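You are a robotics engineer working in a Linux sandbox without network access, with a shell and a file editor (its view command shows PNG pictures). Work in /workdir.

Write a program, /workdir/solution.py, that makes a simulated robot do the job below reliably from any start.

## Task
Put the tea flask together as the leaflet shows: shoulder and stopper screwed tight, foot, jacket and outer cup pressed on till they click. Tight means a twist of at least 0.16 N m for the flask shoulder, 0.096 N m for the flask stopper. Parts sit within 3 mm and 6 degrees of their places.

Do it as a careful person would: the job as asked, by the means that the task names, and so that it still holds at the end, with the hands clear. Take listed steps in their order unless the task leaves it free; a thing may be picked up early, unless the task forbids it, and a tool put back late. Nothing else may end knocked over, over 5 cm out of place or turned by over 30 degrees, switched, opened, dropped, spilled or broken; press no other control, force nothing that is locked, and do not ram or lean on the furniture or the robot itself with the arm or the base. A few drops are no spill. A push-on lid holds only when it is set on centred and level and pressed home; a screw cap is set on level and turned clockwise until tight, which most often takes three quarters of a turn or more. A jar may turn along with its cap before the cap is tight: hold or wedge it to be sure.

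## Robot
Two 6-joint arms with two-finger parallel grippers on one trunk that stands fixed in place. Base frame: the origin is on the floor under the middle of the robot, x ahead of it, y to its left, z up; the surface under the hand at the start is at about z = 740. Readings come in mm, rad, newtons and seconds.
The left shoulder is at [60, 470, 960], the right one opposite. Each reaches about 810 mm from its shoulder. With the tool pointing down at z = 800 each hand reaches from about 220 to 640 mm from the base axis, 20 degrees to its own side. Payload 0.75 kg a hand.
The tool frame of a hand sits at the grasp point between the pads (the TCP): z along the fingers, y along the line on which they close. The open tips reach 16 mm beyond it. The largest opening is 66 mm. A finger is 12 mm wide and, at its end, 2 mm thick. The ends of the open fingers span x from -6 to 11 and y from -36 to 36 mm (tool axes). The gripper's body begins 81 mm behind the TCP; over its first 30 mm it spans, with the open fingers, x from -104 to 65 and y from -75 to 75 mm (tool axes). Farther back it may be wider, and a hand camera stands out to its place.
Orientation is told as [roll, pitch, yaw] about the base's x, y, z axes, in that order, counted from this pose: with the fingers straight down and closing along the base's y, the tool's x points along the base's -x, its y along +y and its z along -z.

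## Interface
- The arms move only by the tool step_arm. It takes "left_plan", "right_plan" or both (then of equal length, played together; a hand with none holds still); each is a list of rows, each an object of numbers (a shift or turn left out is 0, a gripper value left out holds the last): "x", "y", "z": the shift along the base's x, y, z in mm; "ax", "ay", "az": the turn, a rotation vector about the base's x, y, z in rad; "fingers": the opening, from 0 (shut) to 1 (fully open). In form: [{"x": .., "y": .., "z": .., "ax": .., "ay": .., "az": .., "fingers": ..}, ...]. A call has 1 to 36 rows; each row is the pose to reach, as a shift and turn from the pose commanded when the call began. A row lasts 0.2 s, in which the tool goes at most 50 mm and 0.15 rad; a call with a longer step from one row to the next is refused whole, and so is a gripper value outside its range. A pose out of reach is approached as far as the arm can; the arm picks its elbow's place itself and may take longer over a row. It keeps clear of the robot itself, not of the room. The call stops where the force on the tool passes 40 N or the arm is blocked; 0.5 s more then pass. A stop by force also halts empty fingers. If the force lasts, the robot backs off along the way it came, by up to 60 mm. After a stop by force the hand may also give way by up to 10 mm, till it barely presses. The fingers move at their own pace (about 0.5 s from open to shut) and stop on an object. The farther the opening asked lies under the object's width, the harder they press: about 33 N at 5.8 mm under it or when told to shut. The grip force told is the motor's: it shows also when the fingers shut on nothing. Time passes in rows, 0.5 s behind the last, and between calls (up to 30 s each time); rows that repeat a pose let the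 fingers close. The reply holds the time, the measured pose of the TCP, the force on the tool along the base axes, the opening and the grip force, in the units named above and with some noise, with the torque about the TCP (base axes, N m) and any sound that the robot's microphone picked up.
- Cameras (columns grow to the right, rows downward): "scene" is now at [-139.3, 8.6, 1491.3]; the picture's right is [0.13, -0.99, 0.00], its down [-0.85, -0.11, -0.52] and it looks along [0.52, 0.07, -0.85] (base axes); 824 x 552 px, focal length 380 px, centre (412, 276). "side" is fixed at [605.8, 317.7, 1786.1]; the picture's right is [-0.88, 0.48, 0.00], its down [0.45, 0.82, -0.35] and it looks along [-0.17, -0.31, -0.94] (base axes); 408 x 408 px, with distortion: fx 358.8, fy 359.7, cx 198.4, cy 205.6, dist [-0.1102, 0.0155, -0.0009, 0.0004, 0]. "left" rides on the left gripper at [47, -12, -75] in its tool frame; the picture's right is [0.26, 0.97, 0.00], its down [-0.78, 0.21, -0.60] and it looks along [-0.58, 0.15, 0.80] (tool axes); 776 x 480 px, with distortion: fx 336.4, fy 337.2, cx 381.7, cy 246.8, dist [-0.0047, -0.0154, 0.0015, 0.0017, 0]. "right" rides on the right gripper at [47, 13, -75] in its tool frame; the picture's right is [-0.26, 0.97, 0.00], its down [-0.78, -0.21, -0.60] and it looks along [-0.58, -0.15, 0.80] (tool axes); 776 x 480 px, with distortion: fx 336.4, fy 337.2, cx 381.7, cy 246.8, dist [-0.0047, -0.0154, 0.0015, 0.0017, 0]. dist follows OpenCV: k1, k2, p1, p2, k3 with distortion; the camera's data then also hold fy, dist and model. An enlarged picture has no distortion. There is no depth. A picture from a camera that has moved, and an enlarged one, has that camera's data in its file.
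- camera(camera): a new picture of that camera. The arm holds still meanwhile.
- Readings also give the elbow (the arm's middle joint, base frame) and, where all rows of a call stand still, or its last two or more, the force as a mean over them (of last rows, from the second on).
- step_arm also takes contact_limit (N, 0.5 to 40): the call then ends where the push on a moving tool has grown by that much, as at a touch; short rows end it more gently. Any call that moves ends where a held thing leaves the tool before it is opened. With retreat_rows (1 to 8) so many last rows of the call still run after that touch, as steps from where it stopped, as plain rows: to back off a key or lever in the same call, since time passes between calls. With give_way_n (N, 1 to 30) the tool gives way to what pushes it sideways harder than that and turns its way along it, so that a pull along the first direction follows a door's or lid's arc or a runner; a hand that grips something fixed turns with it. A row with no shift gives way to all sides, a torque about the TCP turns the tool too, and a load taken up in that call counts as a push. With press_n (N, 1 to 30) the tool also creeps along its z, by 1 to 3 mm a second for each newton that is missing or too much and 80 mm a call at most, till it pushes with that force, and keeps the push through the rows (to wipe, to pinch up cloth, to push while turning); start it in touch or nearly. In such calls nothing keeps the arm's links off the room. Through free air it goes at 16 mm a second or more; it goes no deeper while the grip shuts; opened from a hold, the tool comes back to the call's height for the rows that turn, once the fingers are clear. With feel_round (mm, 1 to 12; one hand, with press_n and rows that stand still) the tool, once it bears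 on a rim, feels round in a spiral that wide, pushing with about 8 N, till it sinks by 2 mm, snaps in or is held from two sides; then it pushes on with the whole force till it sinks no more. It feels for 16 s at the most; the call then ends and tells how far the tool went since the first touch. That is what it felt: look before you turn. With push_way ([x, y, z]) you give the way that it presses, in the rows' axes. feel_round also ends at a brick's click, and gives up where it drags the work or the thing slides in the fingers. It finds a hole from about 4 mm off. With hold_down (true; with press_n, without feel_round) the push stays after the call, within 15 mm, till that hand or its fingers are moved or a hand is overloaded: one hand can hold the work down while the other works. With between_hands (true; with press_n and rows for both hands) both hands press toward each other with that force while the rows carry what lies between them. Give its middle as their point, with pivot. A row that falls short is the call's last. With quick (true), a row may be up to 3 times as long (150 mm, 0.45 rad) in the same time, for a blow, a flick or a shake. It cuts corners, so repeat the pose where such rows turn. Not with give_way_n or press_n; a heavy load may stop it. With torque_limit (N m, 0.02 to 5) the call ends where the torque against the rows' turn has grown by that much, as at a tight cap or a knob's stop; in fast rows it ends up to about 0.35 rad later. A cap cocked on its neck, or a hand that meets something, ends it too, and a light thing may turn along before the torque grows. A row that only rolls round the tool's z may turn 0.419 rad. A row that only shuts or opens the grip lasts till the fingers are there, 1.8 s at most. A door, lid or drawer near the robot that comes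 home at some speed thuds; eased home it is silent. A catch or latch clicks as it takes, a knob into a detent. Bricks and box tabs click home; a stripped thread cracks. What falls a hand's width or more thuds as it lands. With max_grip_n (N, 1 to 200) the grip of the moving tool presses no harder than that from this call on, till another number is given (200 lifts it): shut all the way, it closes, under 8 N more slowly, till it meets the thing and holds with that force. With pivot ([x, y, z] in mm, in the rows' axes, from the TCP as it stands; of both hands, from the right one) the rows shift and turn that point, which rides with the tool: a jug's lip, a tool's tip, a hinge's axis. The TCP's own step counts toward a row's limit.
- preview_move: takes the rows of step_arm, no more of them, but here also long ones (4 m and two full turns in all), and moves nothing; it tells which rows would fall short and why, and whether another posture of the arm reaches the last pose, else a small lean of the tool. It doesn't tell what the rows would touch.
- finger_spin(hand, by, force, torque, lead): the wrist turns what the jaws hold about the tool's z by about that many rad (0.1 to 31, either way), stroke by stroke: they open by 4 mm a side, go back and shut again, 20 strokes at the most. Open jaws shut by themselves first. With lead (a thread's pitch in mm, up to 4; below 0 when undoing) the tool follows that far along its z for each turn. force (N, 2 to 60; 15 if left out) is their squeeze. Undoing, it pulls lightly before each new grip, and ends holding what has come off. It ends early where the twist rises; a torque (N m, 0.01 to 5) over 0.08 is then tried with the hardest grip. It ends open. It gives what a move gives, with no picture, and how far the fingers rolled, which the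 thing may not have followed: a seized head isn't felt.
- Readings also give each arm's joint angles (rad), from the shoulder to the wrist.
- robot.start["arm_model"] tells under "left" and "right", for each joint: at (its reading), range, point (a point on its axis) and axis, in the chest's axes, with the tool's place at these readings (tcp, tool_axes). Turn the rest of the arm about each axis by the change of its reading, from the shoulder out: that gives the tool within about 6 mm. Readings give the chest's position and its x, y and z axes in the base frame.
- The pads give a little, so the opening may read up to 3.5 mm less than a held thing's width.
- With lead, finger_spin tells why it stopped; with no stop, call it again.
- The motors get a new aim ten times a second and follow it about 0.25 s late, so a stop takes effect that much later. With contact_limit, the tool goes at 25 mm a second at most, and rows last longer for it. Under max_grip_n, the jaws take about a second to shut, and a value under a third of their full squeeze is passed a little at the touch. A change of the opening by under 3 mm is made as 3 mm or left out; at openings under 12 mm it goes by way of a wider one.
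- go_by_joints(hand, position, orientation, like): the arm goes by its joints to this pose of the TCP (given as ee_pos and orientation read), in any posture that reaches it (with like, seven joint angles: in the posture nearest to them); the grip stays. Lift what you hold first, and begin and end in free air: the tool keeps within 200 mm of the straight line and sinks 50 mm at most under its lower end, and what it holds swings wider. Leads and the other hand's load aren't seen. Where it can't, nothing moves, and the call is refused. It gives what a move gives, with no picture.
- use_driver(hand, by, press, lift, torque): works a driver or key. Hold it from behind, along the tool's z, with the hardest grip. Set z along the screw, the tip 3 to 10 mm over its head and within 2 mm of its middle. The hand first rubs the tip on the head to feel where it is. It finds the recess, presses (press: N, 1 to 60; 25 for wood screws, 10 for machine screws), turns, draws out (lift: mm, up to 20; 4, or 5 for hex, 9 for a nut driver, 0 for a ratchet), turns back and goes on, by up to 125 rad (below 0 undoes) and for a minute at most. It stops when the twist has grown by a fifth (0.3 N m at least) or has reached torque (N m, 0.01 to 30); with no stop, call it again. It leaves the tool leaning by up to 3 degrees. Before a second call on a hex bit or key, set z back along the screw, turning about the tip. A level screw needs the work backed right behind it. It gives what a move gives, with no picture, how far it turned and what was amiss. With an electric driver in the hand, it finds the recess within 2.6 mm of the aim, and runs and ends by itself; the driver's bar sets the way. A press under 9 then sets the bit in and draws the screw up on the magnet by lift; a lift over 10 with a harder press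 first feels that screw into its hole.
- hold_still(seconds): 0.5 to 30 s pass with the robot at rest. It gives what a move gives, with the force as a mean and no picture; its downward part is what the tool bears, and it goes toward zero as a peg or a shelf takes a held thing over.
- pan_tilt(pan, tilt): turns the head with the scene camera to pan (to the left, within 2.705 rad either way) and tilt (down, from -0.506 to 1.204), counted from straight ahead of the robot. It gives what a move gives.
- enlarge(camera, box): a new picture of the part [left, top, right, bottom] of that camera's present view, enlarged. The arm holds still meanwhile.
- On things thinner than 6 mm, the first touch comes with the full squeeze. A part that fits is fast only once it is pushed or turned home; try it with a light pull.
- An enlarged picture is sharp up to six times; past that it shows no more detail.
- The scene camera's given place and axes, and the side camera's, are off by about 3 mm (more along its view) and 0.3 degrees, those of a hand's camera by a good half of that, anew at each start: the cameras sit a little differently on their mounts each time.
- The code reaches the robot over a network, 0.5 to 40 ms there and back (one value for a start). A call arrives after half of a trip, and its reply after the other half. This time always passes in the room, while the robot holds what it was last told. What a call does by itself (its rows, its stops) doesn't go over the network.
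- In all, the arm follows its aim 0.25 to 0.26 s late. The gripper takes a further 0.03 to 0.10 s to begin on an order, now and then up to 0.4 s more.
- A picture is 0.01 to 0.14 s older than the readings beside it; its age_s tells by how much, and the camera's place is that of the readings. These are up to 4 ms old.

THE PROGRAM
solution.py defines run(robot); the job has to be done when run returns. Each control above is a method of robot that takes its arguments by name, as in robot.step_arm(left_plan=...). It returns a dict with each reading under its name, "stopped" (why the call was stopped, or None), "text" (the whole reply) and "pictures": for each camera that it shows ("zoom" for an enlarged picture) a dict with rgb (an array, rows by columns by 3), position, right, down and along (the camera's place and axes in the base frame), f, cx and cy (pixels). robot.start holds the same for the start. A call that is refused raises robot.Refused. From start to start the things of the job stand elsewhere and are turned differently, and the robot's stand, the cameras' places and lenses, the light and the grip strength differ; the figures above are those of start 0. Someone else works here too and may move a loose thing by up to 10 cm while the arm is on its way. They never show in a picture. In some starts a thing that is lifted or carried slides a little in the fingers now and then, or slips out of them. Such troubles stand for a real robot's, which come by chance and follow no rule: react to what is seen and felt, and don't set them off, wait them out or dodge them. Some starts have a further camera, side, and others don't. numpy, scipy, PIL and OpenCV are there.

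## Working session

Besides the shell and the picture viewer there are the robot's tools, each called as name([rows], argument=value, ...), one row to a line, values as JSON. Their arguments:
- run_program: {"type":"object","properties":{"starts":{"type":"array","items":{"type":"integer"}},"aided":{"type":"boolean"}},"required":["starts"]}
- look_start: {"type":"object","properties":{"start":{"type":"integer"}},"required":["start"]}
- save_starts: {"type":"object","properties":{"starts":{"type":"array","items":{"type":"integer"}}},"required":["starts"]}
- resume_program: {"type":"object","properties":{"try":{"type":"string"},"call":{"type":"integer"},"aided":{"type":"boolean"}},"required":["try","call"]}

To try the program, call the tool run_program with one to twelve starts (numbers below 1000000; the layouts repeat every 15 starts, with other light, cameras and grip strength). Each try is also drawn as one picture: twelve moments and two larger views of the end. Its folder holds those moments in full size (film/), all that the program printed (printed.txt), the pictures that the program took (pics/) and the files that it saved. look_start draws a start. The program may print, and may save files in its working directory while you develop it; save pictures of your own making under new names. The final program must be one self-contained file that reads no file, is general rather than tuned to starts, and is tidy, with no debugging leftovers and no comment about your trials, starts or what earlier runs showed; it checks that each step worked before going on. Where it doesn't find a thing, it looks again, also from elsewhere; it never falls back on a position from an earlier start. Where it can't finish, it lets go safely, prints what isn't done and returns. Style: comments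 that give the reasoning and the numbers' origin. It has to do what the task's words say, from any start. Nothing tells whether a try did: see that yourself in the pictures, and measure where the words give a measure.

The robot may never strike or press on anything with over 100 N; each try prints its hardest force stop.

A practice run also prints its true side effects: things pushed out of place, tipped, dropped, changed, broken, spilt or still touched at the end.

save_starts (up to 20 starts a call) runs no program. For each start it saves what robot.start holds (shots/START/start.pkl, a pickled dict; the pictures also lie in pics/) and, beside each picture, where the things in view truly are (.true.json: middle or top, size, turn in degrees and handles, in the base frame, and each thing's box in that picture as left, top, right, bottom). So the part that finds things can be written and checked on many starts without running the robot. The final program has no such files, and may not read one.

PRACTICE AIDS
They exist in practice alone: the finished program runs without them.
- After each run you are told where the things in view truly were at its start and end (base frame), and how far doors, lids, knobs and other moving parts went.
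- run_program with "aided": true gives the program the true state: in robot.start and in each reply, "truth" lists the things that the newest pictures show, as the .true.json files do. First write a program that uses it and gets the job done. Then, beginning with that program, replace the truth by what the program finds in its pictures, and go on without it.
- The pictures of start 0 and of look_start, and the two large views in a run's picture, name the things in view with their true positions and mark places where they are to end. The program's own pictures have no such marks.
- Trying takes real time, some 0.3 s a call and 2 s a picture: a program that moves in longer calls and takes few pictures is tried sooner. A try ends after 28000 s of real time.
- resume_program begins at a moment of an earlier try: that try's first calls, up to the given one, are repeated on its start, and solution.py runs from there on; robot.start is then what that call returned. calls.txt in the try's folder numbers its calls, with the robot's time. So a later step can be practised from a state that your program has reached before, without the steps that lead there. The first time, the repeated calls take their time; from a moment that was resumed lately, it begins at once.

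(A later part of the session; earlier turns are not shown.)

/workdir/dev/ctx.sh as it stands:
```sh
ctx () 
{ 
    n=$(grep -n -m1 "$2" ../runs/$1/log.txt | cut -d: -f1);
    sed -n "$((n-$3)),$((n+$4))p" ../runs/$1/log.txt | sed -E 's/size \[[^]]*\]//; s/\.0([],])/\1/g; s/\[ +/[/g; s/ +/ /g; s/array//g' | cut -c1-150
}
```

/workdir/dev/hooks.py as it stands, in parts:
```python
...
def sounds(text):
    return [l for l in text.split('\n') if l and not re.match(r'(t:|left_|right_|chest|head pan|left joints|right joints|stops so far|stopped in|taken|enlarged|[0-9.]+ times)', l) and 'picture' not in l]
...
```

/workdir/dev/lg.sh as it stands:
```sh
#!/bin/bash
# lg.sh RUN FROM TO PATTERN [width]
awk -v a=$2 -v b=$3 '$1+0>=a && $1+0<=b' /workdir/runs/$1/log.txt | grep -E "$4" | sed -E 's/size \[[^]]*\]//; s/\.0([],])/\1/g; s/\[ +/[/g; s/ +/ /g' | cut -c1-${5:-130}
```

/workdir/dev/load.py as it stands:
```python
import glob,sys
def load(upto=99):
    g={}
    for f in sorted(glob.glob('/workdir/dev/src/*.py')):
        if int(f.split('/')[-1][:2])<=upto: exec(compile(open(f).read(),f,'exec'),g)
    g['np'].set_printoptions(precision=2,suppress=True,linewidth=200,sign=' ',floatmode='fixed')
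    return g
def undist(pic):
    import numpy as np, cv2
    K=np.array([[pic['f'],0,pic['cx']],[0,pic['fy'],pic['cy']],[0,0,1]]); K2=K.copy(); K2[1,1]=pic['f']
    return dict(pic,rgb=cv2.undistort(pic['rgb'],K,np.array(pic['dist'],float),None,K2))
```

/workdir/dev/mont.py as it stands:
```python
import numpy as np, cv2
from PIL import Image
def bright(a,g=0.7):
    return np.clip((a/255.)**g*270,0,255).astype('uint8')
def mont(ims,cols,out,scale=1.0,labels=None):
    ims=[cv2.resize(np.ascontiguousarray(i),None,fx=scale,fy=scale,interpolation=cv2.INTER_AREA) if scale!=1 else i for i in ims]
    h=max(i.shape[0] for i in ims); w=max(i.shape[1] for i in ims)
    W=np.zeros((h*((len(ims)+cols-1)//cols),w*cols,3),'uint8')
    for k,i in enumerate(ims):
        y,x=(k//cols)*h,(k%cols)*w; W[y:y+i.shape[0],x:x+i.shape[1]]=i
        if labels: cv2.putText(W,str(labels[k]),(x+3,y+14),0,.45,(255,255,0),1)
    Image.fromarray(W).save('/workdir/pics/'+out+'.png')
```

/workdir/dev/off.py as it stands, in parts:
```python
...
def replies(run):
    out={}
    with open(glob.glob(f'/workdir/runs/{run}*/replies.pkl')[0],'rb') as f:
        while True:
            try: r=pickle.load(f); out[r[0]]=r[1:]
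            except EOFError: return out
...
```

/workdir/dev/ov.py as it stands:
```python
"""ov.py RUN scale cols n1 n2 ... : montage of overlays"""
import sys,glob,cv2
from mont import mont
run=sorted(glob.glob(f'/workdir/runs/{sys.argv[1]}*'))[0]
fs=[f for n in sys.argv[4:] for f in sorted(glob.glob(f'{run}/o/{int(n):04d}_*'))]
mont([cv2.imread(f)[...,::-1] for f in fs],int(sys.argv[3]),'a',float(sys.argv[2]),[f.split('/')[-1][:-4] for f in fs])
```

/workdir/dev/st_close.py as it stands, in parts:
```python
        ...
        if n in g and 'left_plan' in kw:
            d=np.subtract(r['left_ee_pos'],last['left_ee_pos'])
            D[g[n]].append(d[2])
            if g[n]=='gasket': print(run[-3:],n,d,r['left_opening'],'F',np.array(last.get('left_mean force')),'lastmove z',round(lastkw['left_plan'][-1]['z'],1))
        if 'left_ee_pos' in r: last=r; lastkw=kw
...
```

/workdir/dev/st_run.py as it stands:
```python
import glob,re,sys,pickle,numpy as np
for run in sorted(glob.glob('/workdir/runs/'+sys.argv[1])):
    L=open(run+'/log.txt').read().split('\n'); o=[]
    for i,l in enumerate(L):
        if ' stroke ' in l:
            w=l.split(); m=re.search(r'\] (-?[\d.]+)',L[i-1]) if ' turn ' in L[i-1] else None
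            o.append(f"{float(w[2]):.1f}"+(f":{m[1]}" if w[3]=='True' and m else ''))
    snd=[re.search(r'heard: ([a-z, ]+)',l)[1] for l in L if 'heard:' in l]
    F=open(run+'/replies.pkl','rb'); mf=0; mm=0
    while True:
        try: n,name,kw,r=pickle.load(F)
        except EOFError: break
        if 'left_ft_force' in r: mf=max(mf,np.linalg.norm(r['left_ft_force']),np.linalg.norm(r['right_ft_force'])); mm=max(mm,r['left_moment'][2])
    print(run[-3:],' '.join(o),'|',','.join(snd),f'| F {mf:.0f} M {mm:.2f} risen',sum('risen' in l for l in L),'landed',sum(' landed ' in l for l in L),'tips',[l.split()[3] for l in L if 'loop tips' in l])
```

run_program(starts=[137,138,139,140,141,142,143,144,145,146,147,148])

```text
start 137: the program ran to its end; ended at 515 s after 347 calls; force stops 0; side effects: none; picture: runs/043_start137/film.png
truly, at the start (base frame, mm): flask boot middle [542.0, 17.0, 746.0], turned -87.0 degrees; liner cushion middle [691.0, 231.0, 752.0], turned -152.0 degrees; steel liner middle [507.0, 330.0, 764.0], turned 6.0 degrees; carry loop middle [538.0, -223.0, 748.0], turned -89.0 degrees; neck gasket middle [359.0, 5.0, 745.0], turned -47.0 degrees; tea strainer middle [542.0, -91.0, 767.0], turned -10.0 degrees; inner cup middle [264.0, 64.0, 764.0], turned -18.0 degrees; flask foot middle [475.0, 110.0, 755.0], turned 80.0 degrees; flask jacket middle [449.0, 218.0, 772.0], turned 158.0 degrees; flask shoulder middle [451.0, -136.0, 767.0], turned 6.0 degrees; flask stopper middle [607.0, 191.0, 753.0], turned -126.0 degrees; outer cup middle [503.0, 505.0, 766.0], turned 26.0 degrees; liner block middle [610.0, 340.0, 752.0], turned -90.0 degrees
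truly, at the end (base frame, mm): flask boot middle [414.0, 595.0, 746.0], turned -93.0 degrees; liner cushion middle [415.0, 596.0, 772.0], turned -114.0 degrees; steel liner middle [507.0, 330.0, 764.0], turned 6.0 degrees; carry loop middle [538.0, -223.0, 748.0], turned -89.0 degrees; neck gasket middle [297.0, 287.0, 745.0], turned -28.0 degrees; tea strainer middle [542.0, -91.0, 767.0], turned -10.0 degrees; inner cup middle [386.0, 355.0, 764.0], turned 26.0 degrees; flask foot middle [414.0, 595.0, 759.0], turned 162.0 degrees; flask jacket middle [401.0, 234.0, 772.0], turned 78.0 degrees; flask shoulder middle [451.0, -136.0, 767.0], turned 6.0 degrees; flask stopper middle [607.0, 191.0, 753.0], turned -126.0 degrees; outer cup middle [503.0, 505.0, 766.0], turned 26.0 degrees
cushion: the cushion cannot be made out at the flask
cushion: the flask is not to be seen standing
cushion: the flask is not to be seen standing
cushion: the flask is not to be seen standing
cushion: the flask is not to be seen standing
cushion: the flask is not to be seen standing
cushion: the flask is not to be seen standing
cushion: the flask is not to be seen standing
Not put in: cushion, liner, jacket, loop, gasket, strainer, shoulder, stopper, inner cup, outer cup

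start 138: the program ran to its end; ended at 2217 s after 1188 calls; force stops 0; side effects: none; picture: runs/043_start138/film.png
truly, at the start (base frame, mm): flask boot middle [654.0, 194.0, 746.0], turned -8.0 degrees; liner cushion middle [519.0, 210.0, 752.0], turned 143.0 degrees; steel liner middle [269.0, 313.0, 764.0], turned 56.0 degrees; carry loop middle [512.0, -187.0, 748.0], turned 172.0 degrees; neck gasket middle [621.0, 302.0, 745.0], turned -148.0 degrees; tea strainer middle [551.0, 16.0, 767.0], turned 65.0 degrees; inner cup middle [407.0, -106.0, 764.0], turned -96.0 degrees; flask foot middle [300.0, 509.0, 755.0], turned 32.0 degrees; flask jacket middle [352.0, 389.0, 772.0], turned 95.0 degrees; flask shoulder middle [344.0, 65.0, 767.0], turned 104.0 degrees; flask stopper middle [620.0, -29.0, 753.0], turned 54.0 degrees; outer cup middle [427.0, 263.0, 766.0], turned -92.0 degrees; liner block middle [610.0, 390.0, 752.0], turned -90.0 degrees
truly, at the end (base frame, mm): flask boot middle [390.0, 140.0, 746.0], turned -27.0 degrees; liner cushion middle [390.0, 140.0, 772.0], turned -142.0 degrees; steel liner middle [390.0, 140.0, 855.0], turned 28.0 degrees; carry loop middle [379.0, 149.0, 890.0], turned 139.0 degrees; neck gasket middle [390.0, 140.0, 925.0], turned -75.0 degrees; tea strainer middle [390.0, 140.0, 922.0], turned 158.0 degrees; inner cup middle [390.0, 140.0, 958.0], turned 10.0 degrees; flask foot middle [390.0, 140.0, 759.0], turned 63.0 degrees; flask jacket middle [390.0, 140.0, 839.0], turned 159.0 degrees; flask shoulder middle [390.0, 140.0, 933.0], turned 24.0 degrees; flask stopper middle [390.0, 140.0, 964.0], turned 12.0 degrees; outer cup middle [390.0, 140.0, 961.0], turned -77.0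 degrees
foot: the foot cannot be made out at the flask
The flask is together.

start 139: the program ran to its end; ended at 1873 s after 1075 calls; force stops 0; side effects: none; picture: runs/043_start139/film.png
truly, at the start (base frame, mm): flask boot middle [354.0, 171.0, 746.0], turned 64.0 degrees; liner cushion middle [458.0, 477.0, 752.0], turned 122.0 degrees; steel liner middle [396.0, 104.0, 764.0], turned 137.0 degrees; carry loop middle [601.0, -45.0, 748.0], turned -139.0 degrees; neck gasket middle [653.0, 224.0, 745.0], turned 156.0 degrees; tea strainer middle [365.0, -90.0, 767.0], turned -9.0 degrees; inner cup middle [489.0, -266.0, 764.0], turned 36.0 degrees; flask foot middle [518.0, 264.0, 755.0], turned 94.0 degrees; flask jacket middle [316.0, 329.0, 772.0], turned 91.0 degrees; flask shoulder middle [561.0, 121.0, 767.0], turned 22.0 degrees; flask stopper middle [275.0, -102.0, 753.0], turned 138.0 degrees; outer cup middle [756.0, 385.0, 766.0], turned -4.0 degrees; liner block middle [610.0, 340.0, 752.0], turned -90.0 degrees
truly, at the end (base frame, mm): flask boot middle [391.0, 144.0, 746.0], turned 61.0 degrees; liner cushion middle [391.0, 144.0, 772.0], turned 167.0 degrees; steel liner middle [391.0, 144.0, 855.0], turned 55.0 degrees; carry loop middle [402.0, 155.0, 890.0], turned 48.0 degrees; neck gasket middle [390.0, 144.0, 925.0], turned -142.0 degrees; tea strainer middle [391.0, 144.0, 922.0], turned 91.0 degrees; inner cup middle [392.0, 144.0, 958.0], turned 158.0 degrees; flask foot middle [391.0, 144.0, 759.0], turned 153.0 degrees; flask jacket middle [391.0, 144.0, 839.0], turned 118.0 degrees; flask shoulder middle [391.0, 144.0, 933.0], turned -86.0 degrees; flask stopper middle [391.0, 144.0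, 964.0], turned 33.0 degrees; outer cup middle [391.0, 144.0, 961.0], turned 41.0 degrees
outer cup: the outer cup is not where it was
The flask is together.

start 140: the program ran to its end; ended at 2025 s after 1117 calls; force stops 0; side effects: none; picture: runs/043_start140/film.png
truly, at the start (base frame, mm): flask boot middle [657.0, 200.0, 746.0], turned 126.0 degrees; liner cushion middle [458.0, 180.0, 752.0], turned -11.0 degrees; steel liner middle [603.0, 309.0, 764.0], turned -95.0 degrees; carry loop middle [562.0, 64.0, 748.0], turned 62.0 degrees; neck gasket middle [539.0, -143.0, 745.0], turned -57.0 degrees; tea strainer middle [566.0, 180.0, 767.0], turned -178.0 degrees; inner cup middle [424.0, -81.0, 764.0], turned -59.0 degrees; flask foot middle [384.0, 354.0, 755.0], turned 3.0 degrees; flask jacket middle [389.0, 643.0, 772.0], turned 140.0 degrees; flask shoulder middle [389.0, 94.0, 767.0], turned 142.0 degrees; flask stopper middle [675.0, 69.0, 753.0], turned 153.0 degrees; outer cup middle [297.0, 507.0, 766.0], turned 18.0 degrees; liner block middle [610.0, 390.0, 752.0], turned -90.0 degrees
truly, at the end (base frame, mm): flask boot middle [338.0, 133.0, 746.0], turned 108.0 degrees; liner cushion middle [338.0, 134.0, 772.0], turned 70.0 degrees; steel liner middle [338.0, 134.0, 855.0], turned 32.0 degrees; carry loop middle [352.0, 141.0, 890.0], turned 31.0 degrees; neck gasket middle [338.0, 135.0, 925.0], turned 115.0 degrees; tea strainer middle [338.0, 134.0, 922.0], turned 55.0 degrees; inner cup middle [339.0, 134.0, 958.0], turned 20.0 degrees; flask foot middle [338.0, 133.0, 759.0], turned 71.0 degrees; flask jacket middle [338.0, 133.0, 839.0], turned 105.0 degrees; flask shoulder middle [338.0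, 134.0, 933.0], turned -148.0 degrees; flask stopper middle [338.0, 134.0, 964.0], turned 48.0 degrees; outer cup middle [338.0, 134.0, 961.0], turned 47.0 degrees
gasket: the left arm did not get there: stopped in row 18 (left hand): the held thing left the tool; the commanded pose is now the measured one
The flask is together.

start 141: the program ran to its end; ended at 1870 s after 1069 calls; force stops 0; side effects: none; picture: runs/043_start141/film.png
truly, at the start (base frame, mm): flask boot middle [514.0, 187.0, 746.0], turned -145.0 degrees; liner cushion middle [349.0, 252.0, 752.0], turned -89.0 degrees; steel liner middle [671.0, 197.0, 764.0], turned -104.0 degrees; carry loop middle [305.0, 26.0, 748.0], turned -95.0 degrees; neck gasket middle [449.0, 41.0, 745.0], turned -153.0 degrees; tea strainer middle [506.0, -122.0, 767.0], turned 14.0 degrees; inner cup middle [538.0, -22.0, 764.0], turned 52.0 degrees; flask foot middle [718.0, 329.0, 755.0], turned -145.0 degrees; flask jacket middle [484.0, 449.0, 772.0], turned -10.0 degrees; flask shoulder middle [363.0, -233.0, 767.0], turned -116.0 degrees; flask stopper middle [633.0, 121.0, 753.0], turned 0.0 degrees; outer cup middle [372.0, 136.0, 766.0], turned -133.0 degrees; flask leaflet middle [733.0, -135.0, 873.0], turned -91.0 degrees; liner block middle [610.0, 340.0, 752.0], turned -90.0 degrees
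truly, at the end (base frame, mm): flask boot middle [387.0, 159.0, 746.0], turned -166.0 degrees; liner cushion middle [388.0, 159.0, 772.0], turned -18.0 degrees; steel liner middle [388.0, 159.0, 855.0], turned 41.0 degrees; carry loop middle [400.0, 167.0, 890.0], turned 33.0 degrees; neck gasket middle [388.0, 160.0, 925.0], turned -17.0 degrees; tea strainer middle [388.0, 159.0, 922.0], turned 142.0 degrees; inner cup middle [388.0, 158.0, 958.0], turned 160.0 degrees; flask foot middle [387.0, 159.0, 759.0], turned -104.0 degrees; flask jacket middle [387.0, 159.0, 839.0], turned 102.0 degrees; flask shoulder middle [387.0, 159.0, 933.0], turned -176.0 degrees; flask stopper middle [387.0, 159.0, 964.0], turned -105.0 degrees; outer cup middle [387.0, 159.0, 961.0], turned -43.0 degrees
The flask is together.

start 142: the program ran to its end; ended at 1878 s after 1042 calls; force stops 0; side effects: none; picture: runs/043_start142/film.png
truly, at the start (base frame, mm): flask boot middle [261.0, 274.0, 746.0], turned 25.0 degrees; liner cushion middle [626.0, 110.0, 752.0], turned -178.0 degrees; steel liner middle [538.0, 321.0, 764.0], turned 175.0 degrees; carry loop middle [595.0, -94.0, 748.0], turned 172.0 degrees; neck gasket middle [415.0, 303.0, 745.0], turned -55.0 degrees; tea strainer middle [382.0, 118.0, 767.0], turned -122.0 degrees; inner cup middle [312.0, -147.0, 764.0], turned 7.0 degrees; flask foot middle [480.0, 127.0, 755.0], turned 167.0 degrees; flask jacket middle [628.0, 568.0, 772.0], turned 18.0 degrees; flask shoulder middle [452.0, -101.0, 767.0], turned -5.0 degrees; flask stopper middle [635.0, -241.0, 753.0], turned -128.0 degrees; outer cup middle [508.0, 428.0, 766.0], turned -137.0 degrees; liner block middle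 [610.0, 340.0, 752.0], turned -90.0 degrees
truly, at the end (base frame, mm): flask boot middle [351.0, 139.0, 746.0], turned 20.0 degrees; liner cushion middle [351.0, 139.0, 772.0], turned -102.0 degrees; steel liner middle [351.0, 139.0, 855.0], turned -2.0 degrees; carry loop middle [362.0, 150.0, 890.0], turned 44.0 degrees; neck gasket middle [351.0, 140.0, 925.0], turned 3.0 degrees; tea strainer middle [351.0, 139.0, 922.0], turned -32.0 degrees; inner cup middle [351.0, 139.0, 958.0], turned 112.0 degrees; flask foot middle [351.0, 139.0, 759.0], turned -108.0 degrees; flask jacket middle [351.0, 139.0, 839.0], turned 119.0 degrees; flask shoulder middle [351.0, 139.0, 933.0], turned -66.0 degrees; flask stopper middle [351.0, 139.0, 964.0], turned -173.0 degrees; outer cup middle [351.0, 139.0, 961.0], turned -91.0 degrees
foot: the foot is not where it was
The flask is together.

start 143: the program ran to its end; ended at 1069 s after 640 calls; force stops 0; side effects: none; picture: runs/043_start143/film.png
truly, at the start (base frame, mm): flask boot middle [562.0, 227.0, 746.0], turned 114.0 degrees; liner cushion middle [513.0, 642.0, 752.0], turned -8.0 degrees; steel liner middle [477.0, 497.0, 764.0], turned -123.0 degrees; carry loop middle [499.0, -112.0, 748.0], turned -117.0 degrees; neck gasket middle [431.0, 285.0, 745.0], turned 0.0 degrees; tea strainer middle [426.0, 153.0, 767.0], turned -14.0 degrees; inner cup middle [364.0, 178.0, 764.0], turned -84.0 degrees; flask foot middle [693.0, 362.0, 755.0], turned 92.0 degrees; flask jacket middle [729.0, 545.0, 772.0], turned 120.0 degrees; flask shoulder middle [502.0, 28.0, 767.0], turned -90.0 degrees; flask stopper middle [481.0, 367.0, 753.0], turned -65.0 degrees; outer cup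 middle [570.0, 347.0, 766.0], turned -140.0 degrees; liner block middle [610.0, 440.0, 752.0], turned -90.0 degrees
truly, at the end (base frame, mm): flask boot middle [329.0, 82.0, 746.0], turned 83.0 degrees; liner cushion middle [329.0, 82.0, 772.0], turned 6.0 degrees; steel liner middle [329.0, 83.0, 855.0], turned 13.0 degrees; carry loop middle [317.0, 89.0, 890.0], turned 150.0 degrees; neck gasket middle [329.0, 83.0, 925.0], turned 62.0 degrees; tea strainer middle [384.0, 79.0, 767.0], turned -3.0 degrees; inner cup middle [320.0, 263.0, 764.0], turned -79.0 degrees; flask foot middle [329.0, 82.0, 759.0], turned 133.0 degrees; flask jacket middle [329.0, 82.0, 839.0], turned 91.0 degrees; flask shoulder middle [476.0, 219.0, 767.0], turned -76.0 degrees; flask stopper middle [481.0, 367.0, 753.0], turned -65.0 degrees; outer cup middle [570.0, 347.0, 766.0], turned -140.0 degrees; liner block middle [610.0, 440.0, 752.0], turned -90.0 degrees
strainer: the hands have no room to work on the strainer
strainer: the hands have no room to work on the strainer
strainer: the hands have no room to work on the strainer
strainer: the hands have no room to work on the strainer
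strainer: the hands have no room to work on the strainer
strainer: the hands have no room to work on the strainer
strainer: the hands have no room to work on the strainer
strainer: the hands have no room to work on the strainer
Not put in: strainer, shoulder, stopper, inner cup, outer cup

start 144: the program ran to its end; ended at 2060 s after 1122 calls; force stops 0; side effects: none; picture: runs/043_start144/film.png
truly, at the start (base frame, mm): flask boot middle [369.0, 376.0, 746.0], turned 127.0 degrees; liner cushion middle [471.0, -68.0, 752.0], turned 111.0 degrees; steel liner middle [523.0, 33.0, 764.0], turned 132.0 degrees; carry loop middle [575.0, -171.0, 748.0], turned 8.0 degrees; neck gasket middle [409.0, -224.0, 745.0], turned -97.0 degrees; tea strainer middle [348.0, 65.0, 767.0], turned -154.0 degrees; inner cup middle [573.0, -295.0, 764.0], turned 19.0 degrees; flask foot middle [614.0, 145.0, 755.0], turned -130.0 degrees; flask jacket middle [691.0, 494.0, 772.0], turned -132.0 degrees; flask shoulder middle [346.0, -62.0, 767.0], turned 56.0 degrees; flask stopper middle [648.0, -347.0, 753.0], turned -172.0 degrees; outer cup middle [512.0, 429.0, 766.0], turned -173.0 degrees; liner block middle [610.0, 290.0, 752.0], turned -90.0 degrees
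truly, at the end (base frame, mm): flask boot middle [406.0, 169.0, 746.0], turned 98.0 degrees; liner cushion middle [405.0, 168.0, 772.0], turned 92.0 degrees; steel liner middle [405.0, 168.0, 855.0], turned 40.0 degrees; carry loop middle [396.0, 181.0, 890.0], turned 126.0 degrees; neck gasket middle [405.0, 168.0, 925.0], turned -38.0 degrees; tea strainer middle [405.0, 168.0, 922.0], turned 42.0 degrees; inner cup middle [406.0, 168.0, 958.0], turned 95.0 degrees; flask foot middle [406.0, 169.0, 759.0], turned -107.0 degrees; flask jacket middle [406.0, 169.0, 839.0], turned 126.0 degrees; flask shoulder middle [406.0, 169.0, 933.0], turned -81.0 degrees; flask stopper middle [406.0, 169.0, 964.0], turned 141.0 degrees; outer cup middle [406.0, 169.0, 961.0], turned -128.0 degrees
foot: the foot is not where it was
gasket: the left arm did not get there: stopped in row 7 (left hand): the held thing left the tool; the commanded pose is now the measured one
The flask is together.

start 145: the program ran to its end; ended at 1890 s after 1086 calls; force stops 0; side effects: none; picture: runs/043_start145/film.png
truly, at the start (base frame, mm): flask boot middle [440.0, 186.0, 746.0], turned -119.0 degrees; liner cushion middle [516.0, 545.0, 752.0], turned -125.0 degrees; steel liner middle [464.0, 382.0, 764.0], turned -98.0 degrees; carry loop middle [634.0, 148.0, 748.0], turned 25.0 degrees; neck gasket middle [425.0, -106.0, 745.0], turned 76.0 degrees; tea strainer middle [555.0, 329.0, 767.0], turned 129.0 degrees; inner cup middle [463.0, -27.0, 764.0], turned -130.0 degrees; flask foot middle [401.0, 492.0, 755.0], turned -123.0 degrees; flask jacket middle [745.0, 434.0, 772.0], turned 89.0 degrees; flask shoulder middle [633.0, -189.0,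 767.0], turned -47.0 degrees; flask stopper middle [605.0, -2.0, 753.0], turned -168.0 degrees; outer cup middle [397.0, 646.0, 766.0], turned 69.0 degrees
truly, at the end (base frame, mm): flask boot middle [390.0, 136.0, 746.0], turned -124.0 degrees; liner cushion middle [390.0, 136.0, 772.0], turned -93.0 degrees; steel liner middle [389.0, 137.0, 855.0], turned 53.0 degrees; carry loop middle [400.0, 147.0, 890.0], turned 43.0 degrees; neck gasket middle [389.0, 137.0, 925.0], turned -156.0 degrees; tea strainer middle [389.0, 137.0, 922.0], turned -167.0 degrees; inner cup middle [391.0, 136.0, 958.0], turned -66.0 degrees; flask foot middle [390.0, 136.0, 759.0], turned -90.0 degrees; flask jacket middle [390.0, 136.0, 839.0], turned 110.0 degrees; flask shoulder middle [390.0, 136.0, 933.0], turned -103.0 degrees; flask stopper middle [390.0, 136.0, 964.0], turned -154.0 degrees; outer cup middle [390.0, 136.0, 961.0], turned 84.0 degrees; liner block middle [610.0, 440.0, 752.0], turned -90.0 degrees
The flask is together.

start 146: the program ran to its end; ended at 2005 s after 1145 calls; force stops 0; side effects: none; picture: runs/043_start146/film.png
truly, at the start (base frame, mm): flask boot middle [464.0, 192.0, 746.0], turned 0.0 degrees; liner cushion middle [468.0, 302.0, 752.0], turned 2.0 degrees; steel liner middle [285.0, 379.0, 764.0], turned 27.0 degrees; carry loop middle [624.0, -208.0, 748.0], turned -75.0 degrees; neck gasket middle [389.0, -38.0, 745.0], turned -117.0 degrees; tea strainer middle [677.0, 119.0, 767.0], turned -156.0 degrees; inner cup middle [496.0, -164.0, 764.0], turned 48.0 degrees; flask foot middle [631.0, 18.0, 755.0], turned -131.0 degrees; flask jacket middle [434.0, 400.0, 772.0], turned 15.0 degrees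; flask shoulder middle [560.0, 150.0, 767.0], turned 102.0 degrees; flask stopper middle [466.0, -32.0, 753.0], turned 128.0 degrees; outer cup middle [392.0, 106.0, 766.0], turned 70.0 degrees; liner block middle [610.0, 240.0, 752.0], turned -90.0 degrees
truly, at the end (base frame, mm): flask boot middle [381.0, 142.0, 746.0], turned -14.0 degrees; liner cushion middle [381.0, 142.0, 772.0], turned 62.0 degrees; steel liner middle [381.0, 142.0, 855.0], turned 31.0 degrees; carry loop middle [374.0, 155.0, 890.0], turned 118.0 degrees; neck gasket middle [381.0, 143.0, 925.0], turned -27.0 degrees; tea strainer middle [382.0, 142.0, 922.0], turned -84.0 degrees; inner cup middle [381.0, 142.0, 958.0], turned 167.0 degrees; flask foot middle [381.0, 142.0, 759.0], turned 163.0 degrees; flask jacket middle [381.0, 142.0, 839.0], turned 121.0 degrees; flask shoulder middle [381.0, 142.0, 933.0], turned 4.0 degrees; flask stopper middle [381.0, 142.0, 964.0], turned 82.0 degrees; outer cup middle [381.0, 142.0, 961.0], turned 155.0 degrees
loop: the left arm did not get there: stopped in row 9 (left hand): the held thing left the tool; the commanded pose is now the measured one
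The flask is together.

start 147: the program ran to its end; ended at 1864 s after 1055 calls; force stops 0; side effects: none; picture: runs/043_start147/film.png
truly, at the start (base frame, mm): flask boot middle [607.0, 221.0, 746.0], turned -88.0 degrees; liner cushion middle [380.0, 414.0, 752.0], turned 147.0 degrees; steel liner middle [547.0, 209.0, 763.0], turned -11.0 degrees; carry loop middle [517.0, -235.0, 748.0], turned 7.0 degrees; neck gasket middle [560.0, 95.0, 745.0], turned 36.0 degrees; tea strainer middle [338.0, 145.0, 767.0], turned 39.0 degrees; inner cup middle [446.0, -48.0, 764.0], turned -172.0 degrees; flask foot middle [479.0, 437.0, 755.0], turned 132.0 degrees; flask jacket middle [461.0, 294.0, 772.0], turned 178.0 degrees; flask shoulder middle [403.0, -173.0, 767.0], turned -26.0 degrees; flask stopper middle [599.0, -152.0, 753.0], turned -94.0 degrees; outer cup middle [650.0, 457.0, 766.0], turned -93.0 degrees
truly, at the end (base frame, mm): flask boot middle [376.0, 129.0, 746.0], turned -101.0 degrees; liner cushion middle [376.0, 128.0, 772.0], turned -161.0 degrees; steel liner middle [376.0, 128.0, 855.0], turned 84.0 degrees; carry loop middle [386.0, 139.0, 890.0], turned 46.0 degrees; neck gasket middle [375.0, 128.0, 925.0], turned 114.0 degrees; tea strainer middle [375.0, 129.0, 922.0], turned 129.0 degrees; inner cup middle [376.0, 129.0, 958.0], turned -79.0 degrees; flask foot middle [376.0, 129.0, 759.0], turned -113.0 degrees; flask jacket middle [376.0, 129.0, 839.0], turned 90.0 degrees; flask shoulder middle [376.0, 129.0, 933.0], turned -100.0 degrees; flask stopper middle [376.0, 129.0, 964.0], turned -123.0 degrees; outer cup middle [376.0, 129.0, 961.0], turned 101.0 degrees
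The flask is together.

start 148: the program ran to its end; ended at 1946 s after 1114 calls; force stops 0; side effects: none; picture: runs/043_start148/film.png
truly, at the start (base frame, mm): flask boot middle [508.0, 278.0, 746.0], turned -114.0 degrees; liner cushion middle [723.0, 401.0, 752.0], turned 52.0 degrees; steel liner middle [395.0, 320.0, 764.0], turned 67.0 degrees; carry loop middle [580.0, -39.0, 748.0], turned -57.0 degrees; neck gasket middle [581.0, -153.0, 745.0], turned 134.0 degrees; tea strainer middle [574.0, 111.0, 767.0], turned 17.0 degrees; inner cup middle [471.0, -76.0, 764.0], turned -11.0 degrees; flask foot middle [624.0, 200.0, 755.0], turned -53.0 degrees; flask jacket middle [401.0, 407.0, 772.0], turned -34.0 degrees; flask shoulder middle [359.0, 170.0, 767.0], turned -167.0 degrees; flask stopper middle [453.0, 109.0, 753.0], turned -29.0 degrees; outer cup middle [468.0, 578.0, 766.0], turned 47.0 degrees; liner block middle [610.0, 390.0, 752.0], turned -90.0 degrees
truly, at the end (base frame, mm): flask boot middle [333.0, 143.0, 746.0], turned -139.0 degrees; liner cushion middle [333.0, 143.0, 772.0], turned 101.0 degrees; steel liner middle [333.0, 143.0, 855.0], turned -16.0 degrees; carry loop middle [343.0, 154.0, 890.0], turned 51.0 degrees; tea strainer middle [333.0, 143.0, 922.0], turned 87.0 degrees; inner cup middle [334.0, 143.0, 958.0], turned 51.0 degrees; flask foot middle [333.0, 143.0, 759.0], turned 11.0 degrees; flask jacket middle [333.0, 143.0, 839.0], turned 109.0 degrees; flask shoulder middle [333.0, 143.0, 933.0], turned 95.0 degrees; flask stopper middle [333.0, 143.0, 964.0], turned -118.0 degrees; outer cup middle [333.0, 143.0, 961.0], turned 77.0 degrees
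liner: the left arm did not get there: stopped in row 11 (left hand): the held thing left the tool; the commanded pose is now the measured one
The flask is together.
```

```bash
cd /workdir/dev && python3 st_run.py '043*' | cut -c1-110
```

```text
137  | snap,thud | F 18 M 0.09 risen 0 landed 2 tips []
138 4.4 5.1:0.46 0.1:0.46 4.4 5.3:0.40 0.0:0.32 | snap,snap,snap | F 35 M 0.46 risen 0 landed 11 tips ['2.29',
139 4.2 5.2:0.50 0.1:0.70 4.2 5.2:0.55 0.0:0.39 | snap,snap,snap | F 33 M 0.70 risen 0 landed 11 tips ['0.34']
140 4.4 5.4 3.0:0.54 0.1:0.60 4.4 5.0:0.47 0.0:0.28 | snap,snap,thud,snap | F 32 M 0.60 risen 2 landed 11 tips
141 4.4 5.1:0.46 0.0:0.44 4.4 5.0:0.37 0.0:0.32 | snap,snap,snap | F 30 M 0.46 risen 0 landed 11 tips ['1.93',
142 4.2 5.2:0.62 0.0:0.47 4.2 5.2:0.43 0.0:0.31 | snap,snap,snap | F 34 M 0.62 risen 0 landed 11 tips ['0.60']
143  | snap,snap | F 31 M 0.20 risen 0 landed 6 tips ['0.08']
144 4.2 5.3:0.47 0.0:0.46 4.4 5.0:0.50 0.0:0.33 | snap,snap,snap | F 35 M 0.50 risen 0 landed 11 tips ['0.27']
145 4.4 5.1:0.46 0.0:0.50 4.4 5.0:0.66 0.0:0.37 | snap,snap,snap | F 37 M 0.66 risen 0 landed 11 tips ['0.11']
146 4.4 5.1:0.48 0.0:0.41 4.2 5.2:0.46 0.0:0.31 | snap,snap,snap | F 33 M 0.48 risen 0 landed 12 tips ['0.86']
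147 4.4 5.0:0.54 0.0:0.49 4.2 5.2:0.29 0.0:0.44 | snap,snap,snap | F 33 M 0.54 risen 0 landed 11 tips ['0.32']
148 4.4 5.1:0.42 0.0:0.43 4.6 4.8:0.57 0.0:0.37 | snap,snap,snap | F 34 M 0.57 risen 0 landed 11 tips ['4.30',
```

```bash
cd /workdir/dev && source ctx.sh; grep -n -B22 -A6 -m1 "TROUBLE" ../runs/043_start137/log.txt | sed -E 's/^[0-9]+[-:]//; s/size \[[^]]*\]//; s/ +/ /g' | cut -c1-235; echo; grep -B5 -A4 -m1 "TROUBLE" ../runs/043_start138/log.txt | sed -E 's/ +/ /g' | cut -c1-235
```

```text
253 miss 0 [0.22 0.14 0.65] 0.38
254 gripped cushion 37.70 39.60
255 press 3.50 [-0.40 0.18 -0.10] [-3.65 5.36 4.29]
256 press 7.00 [-0.31 0.09 -0.21] [0.58 0.48 8.53]
257 press 10.50 [-0.85 0.13 -1.85] [0.14 1.48 9.22]
258 press 10.50 [-0.86 0.04 -3.07] [-0.14 1.17 10.64]
263 inspect cushion flask [-0.53 -0.29] host [-0.09 -0.02] loose [0.17 0.05 3.01] [ 0.05 -0.25 0.03] cam [-0.01 0.37 0.59] [-0.25 0.04 0.04] [0.94 0.91 0.98 0.85] [ 72 142 66 141] H [ 0.87 97.00 0.96 88.00] 0.00
263 seated? cushion 2.39 5.62 17.52 False 
266 sight left cushion [0.73 3.54 0.10] [-1.37 0.01 -0.29] support 0.89
266 miss 43.00 [-0.88 0.83 -0.62] 1.14
266 miss 14.00 [ -0.88 0.83 -29.62] 1.14
268 sight left cushion [0.00 0.13 0.41] [-0.22 0.16 -0.33] support 0.93
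268 miss 14.00 [0.67 0.31 0.22] 0.46
268 miss 0 [ 0.67 0.31 -13.78] 0.46
270 sight left cushion [ 0.07 -0.06 0.20] [-0.15 0.01 -0.31] support 0.94
270 miss 0 [ 0.10 0.13 -0.50] 0.46
271 gripped cushion 37.80 39.60
272 press 3.50 [-1.01 -0.47 -3.32] [ 3.33 -2.32 9.39]
273 press 7.00 [-1.06 -0.49 -3.69] [ 1.97 -0.99 9.81]
274 press 10.50 [-2.85 -0.07 -7.46] [ 0.49 -1.54 10.02]
279 inspect cushion flask [1.38 1.47] host [0.21 0.43] loose [1.36 1.59 2.45] [ 0.10 0.90 -0.18] cam [ 0.30 -0.53 -0.51] [-0.19 -0.09 -0.10] [0.64 0.07 0.43 0.12] [ 66 139 60 127] H [ 0.22 93.00 0.36 94.00] 0.00
281 inspect cushion flask [31.21 4.19] host [-0.02 0.12] loose [7.55 7.35 1.81] [-1.09 4.66 -0.48] cam [ -3.00 -10.47 0.07] [ 0.89 0.33 -0.53] [0.82 0.10 0.46 0.65] [64 87 90 93] H [ 0.36 52.00 0.65 76.00] 0.00
281 TROUBLE cushion the cushion cannot be made out at the flask
297 flask [-0.84 4.45] [ 8.39 -2.74] [0.04 0.04]
297 flask [ 28.82 101.72] [ 28.85 101.74] [0.24 0.25]
297 flask [-0.82 -0.20] [-0.82 0.04] [0.03 0.03]
297 TROUBLE cushion the flask is not to be seen standing
305 flask [ 0.36 -0.08] [-0.42 1.62] [0.05 0.04]
305 flask [ 83.38 119.79] [ 26.06 102.58] [0.27 0.27]

127 lower 4.99 [-0.04 0.11 0.40] [-0.45 0.36 3.26]
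128 lower 6.79 [-0.01 -0.10 1.92] [-1.76 0.58 5.36]
129 lower 8.59 [ 0.19 -0.59 2.92] [-2.66 1.49 7.41]
132 inspect foot flask [-0.68 -0.77] host [-0.02 -0.06] loose [-0.94 0.07 -1.18] [ 0.70 -1.66 0.01] cam [-0.89 0.23 -0.35] [-0.61 -0.48 0.22] [0.98 0.92 0.45 0.66] [104 138 41 98] H [ 0.93 139.00 0.64 97.00] 0.00
134 inspect foot flask [-1.71 0.11] host [-0.15 -0.13] loose [-1.89 0.56 -0.83] [ 0.33 -1.08 0.01] cam [-1.37 -0.54 2.97] [-0.68 0.54 0.26] [0.95 0.97 0.44 0.60] [72 77 45 72] H [ 0.99 93.00 0.65 98.00] 0.00
134 TROUBLE foot the foot cannot be made out at the flask
150 flask [-11.57 -5.74] [-11.56 -5.55] [0.90 0.86]
150 ==== checkpoint foot sim 257.7 real 451 cpu 90
154 inspect foot flask [-0.22 0.06] host [0.09 0.02] loose [-12.77 -5.00 -4.23] [-0.27 0.05 -0.00] cam [-4.44 -3.21 0.24] [-0.34 0.15 0.76] [0.97 0.97 0.89 0.85] [ 92 99 97 109] H [ 0.97 98.00 0.85 109.00] 0.00
154 seated? foot 0.16 1.39 0.64 False 
```

```bash
cd /workdir/dev && grep -E "strainer|checkpoint" ../runs/043_start143/log.txt | grep -vE "sight|held" | sed -E 's/ +/ /g; s/array//g' | cut -c1-150 | head -20; grep -E "thud" -B3 -A3 ../runs/043_start140/log.txt | sed -E 's/ +/ /g; s/array//g' | cut -c1-170
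```

```text
18 found strainer (([425.58, 149.51, 767.00]), ([-0.00, 0.00, 1.00])) 
18 ==== checkpoint boot sim 10.4 real 214 cpu 41
75 ==== checkpoint foot sim 127.9 real 294 cpu 46
102 glance strainer 0.05 60
109 found strainer (([383.30, 75.06, 767.00]), ([-0.00, 0.00, 1.00])) 
152 ==== checkpoint cushion sim 261.3 real 444 cpu 76
195 ==== checkpoint liner sim 334.1 real 507 cpu 81
263 ==== checkpoint jacket sim 453.1 real 617 cpu 90
376 ==== checkpoint loop sim 650.2 real 840 cpu 123
457 ==== checkpoint gasket sim 780.2 real 965 cpu 136
531 ==== checkpoint strainer sim 892.5 real 1128 cpu 147
572 TROUBLE strainer the hands have no room to work on the strainer
583 ==== checkpoint strainer sim 976.7 real 1218 cpu 170
584 TROUBLE strainer the hands have no room to work on the strainer
592 ==== checkpoint strainer sim 989.7 real 1240 cpu 181
593 TROUBLE strainer the hands have no room to work on the strainer
601 ==== checkpoint strainer sim 1002.4 real 1269 cpu 192
602 TROUBLE strainer the hands have no room to work on the strainer
610 ==== checkpoint strainer sim 1015.5 real 1303 cpu 203
611 TROUBLE strainer the hands have no room to work on the strainer
432 miss 0 [ 0.81 -0.05 1.27] 0.20
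433 gripped gasket 4.80 5.30
435 held gasket [-0.05 0.59 0.26] [-0.82 0.51 -0.00] 1.00 4.80 
436 !! step_arm ['heard: thud'] stopped in row 18 (left hand): the held thing left the tool; the commanded pose is now the measured one
436 TROUBLE gasket the left arm did not get there: stopped in row 18 (left hand): the held thing left the tool; the commanded pose is now the measured one
448 flask [ 0.00 -0.05] [ 0.06 -0.05] [0.91 0.89]
448 found gasket (([328.55, -9.64, 745.00]), ([0.00, 0.00, 1.00])) 
```

```bash
cd /workdir/dev && ./lg.sh 043_start137 200 250 'held|line|lower|landed|press|inspect|seated|gripped' 215 | sed -E 's/cam \[[^]]*\] \[[^]]*\]//; s/H \[.*//' | tail -26; ls ../runs/043_start137/o | awk '$1>="0225" && $1<"0290"' | tr '\n' ' '
```

```text
207 gripped cushion 38.00 39.60
209 held cushion [0.87 0.50 -1.23] [0.58 0.05 0.01] 0.97 38.00 
212 held cushion [-0.07 -0.06 0.11] [-0.35 0.45 -0.00] 0.96 38.00 
216 inspect cushion flask [-0.15 0.05] host [0.02 0.05] loose [0.46 -0.29 2.92] [-1.05 -0.36 0.01]  [0.98 0.94 1.00 0.83] [58 102 32 144] 
216 line 52 [0.75 0.87 0.60] 1.27 [0.97 -1.76 2.41]
216 line 37 [0.75 0.87 15.60] 1.27 [0.97 -1.76 2.41]
223 inspect cushion flask [-0.09 -0.03] host [-0.18 -0.02] loose [-0.02 -0.27 -0.03] [-0.67 0.61 -0.00]  [0.98 0.92 1.00 0.82] [82 144 34 135] 
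223 line 37 [-0.09 -0.15 -1.29] 0.89 [-4.10 6.57 0.50]
224 lower 0.71 [-0.28 -2.56 0.21] [-3.40 5.79 1.50]
225 lower 2.51 [-1.51 0.16 -1.23] [0.96 0.68 3.75]
226 lower 4.31 [-1.34 -0.24 -1.02] [0.83 0.62 3.74]
227 lower 6.11 [-1.32 -0.42 -0.21] [1.16 -0.11 3.78]
228 lower 7.91 [-1.14 -0.23 -1.50] [1.45 -0.59 3.51]
229 lower 1.31 [-1.14 -0.22 -0.49] [1.25 -0.24 4.21]
230 lower 6.31 [-0.68 -0.60 3.11] [-0.88 1.66 9.68]
233 inspect cushion flask [-3.36 -2.24] host [-0.07 -0.07] loose [-1.56 -1.26 2.25] [-1.58 2.01 -0.01]  [0.52 0.88 0.00 0.82] [45 145 0 132] 
233 landed cushion 6.68 
234 press 3.50 [-0.77 -0.63 -0.56] [-1.44 3.58 8.17]
235 press 7.00 [-0.73 -0.25 -1.84] [2.20 -2.06 9.85]
236 press 7.00 [-0.61 -0.25 -2.53] [2.38 -3.06 10.25]
241 inspect cushion flask [-0.16 0.00] host [0.00 0.06] loose [-0.46 0.19 1.13] [-6.87 12.07 -0.21]  [0.98 0.92 0.93 0.82] [72 142 49 139] 
241 seated? cushion 2.60 5.76 17.58 False 
0233_inspect_cushion.jpg 0241_inspect_cushion.jpg 0244_sight_cushion.jpg 0248_sight_cushion.jpg 0253_sight_cushion.jpg 0263_inspect_cushion.jpg 0266_sight_cushion.jpg 0268_sight_cushion.jpg 0270_sight_cushion.jpg 0279_inspect_cushion.jpg 0281_inspect_cushion.jpg 
```

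```bash
cd /workdir/dev && python3 ov.py 043_start137 0.4 2 223 233 241 279; grep -E "^27[4-9] " ../runs/043_start137/calls.txt; python3 - <<'E'
from off import *
R=replies('043_start137')
for n in list(range(236,240))+list(range(274,278))+[282,283,284]:
    r=R[n][2]; print(n,R[n][0],r.get('left_ee_pos'),r.get('left_opening'),r.get('left_gripper_force'),r.get('left_mean force'), sounds(r['text']))
E
```

```text
274 450.6 s step_arm
275 452.2 s step_arm
276 454.1 s step_arm
277 456.2 s step_arm
278 456.2 s enlarge
279 456.3 s enlarge
236 step_arm [336.4, 85.3, 792.0] 37.8 9.8 [2.38, -3.06, 10.25] []
237 step_arm [336.4, 85.2, 791.8] 38.0 9.6 [1.05, -0.34, 8.21] []
238 step_arm [335.2, 86.6, 788.9] 55.9 0.0 [1.1, -1.3, 2.97] []
239 step_arm [337.6, 86.4, 823.7] 55.9 0.2 [-0.22, -0.16, -3.69] []
274 step_arm [335.3, 91.6, 782.1] 37.1 9.4 [0.49, -1.54, 10.02] []
275 step_arm [335.1, 90.9, 781.3] 37.1 10.2 [1.32, -1.54, 8.51] []
276 step_arm [335.4, 91.3, 782.7] 54.8 0.0 [-1.55, 3.57, 13.09] []
277 step_arm [344.6, 97.3, 812.0] 55.1 0.1 [-0.44, 0.23, -5.38] []
282 step_arm [345.9, 98.3, 812.5] 66.0 0.0 [-0.76, 0.68, -5.03] []
283 step_arm [363.8, 109.3, 874.0] 66.0 0.1 [-0.18, -0.67, -4.59] []
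284 go_by_joints [365.2, 108.1, 875.5] 66.0 0.0 None []
```

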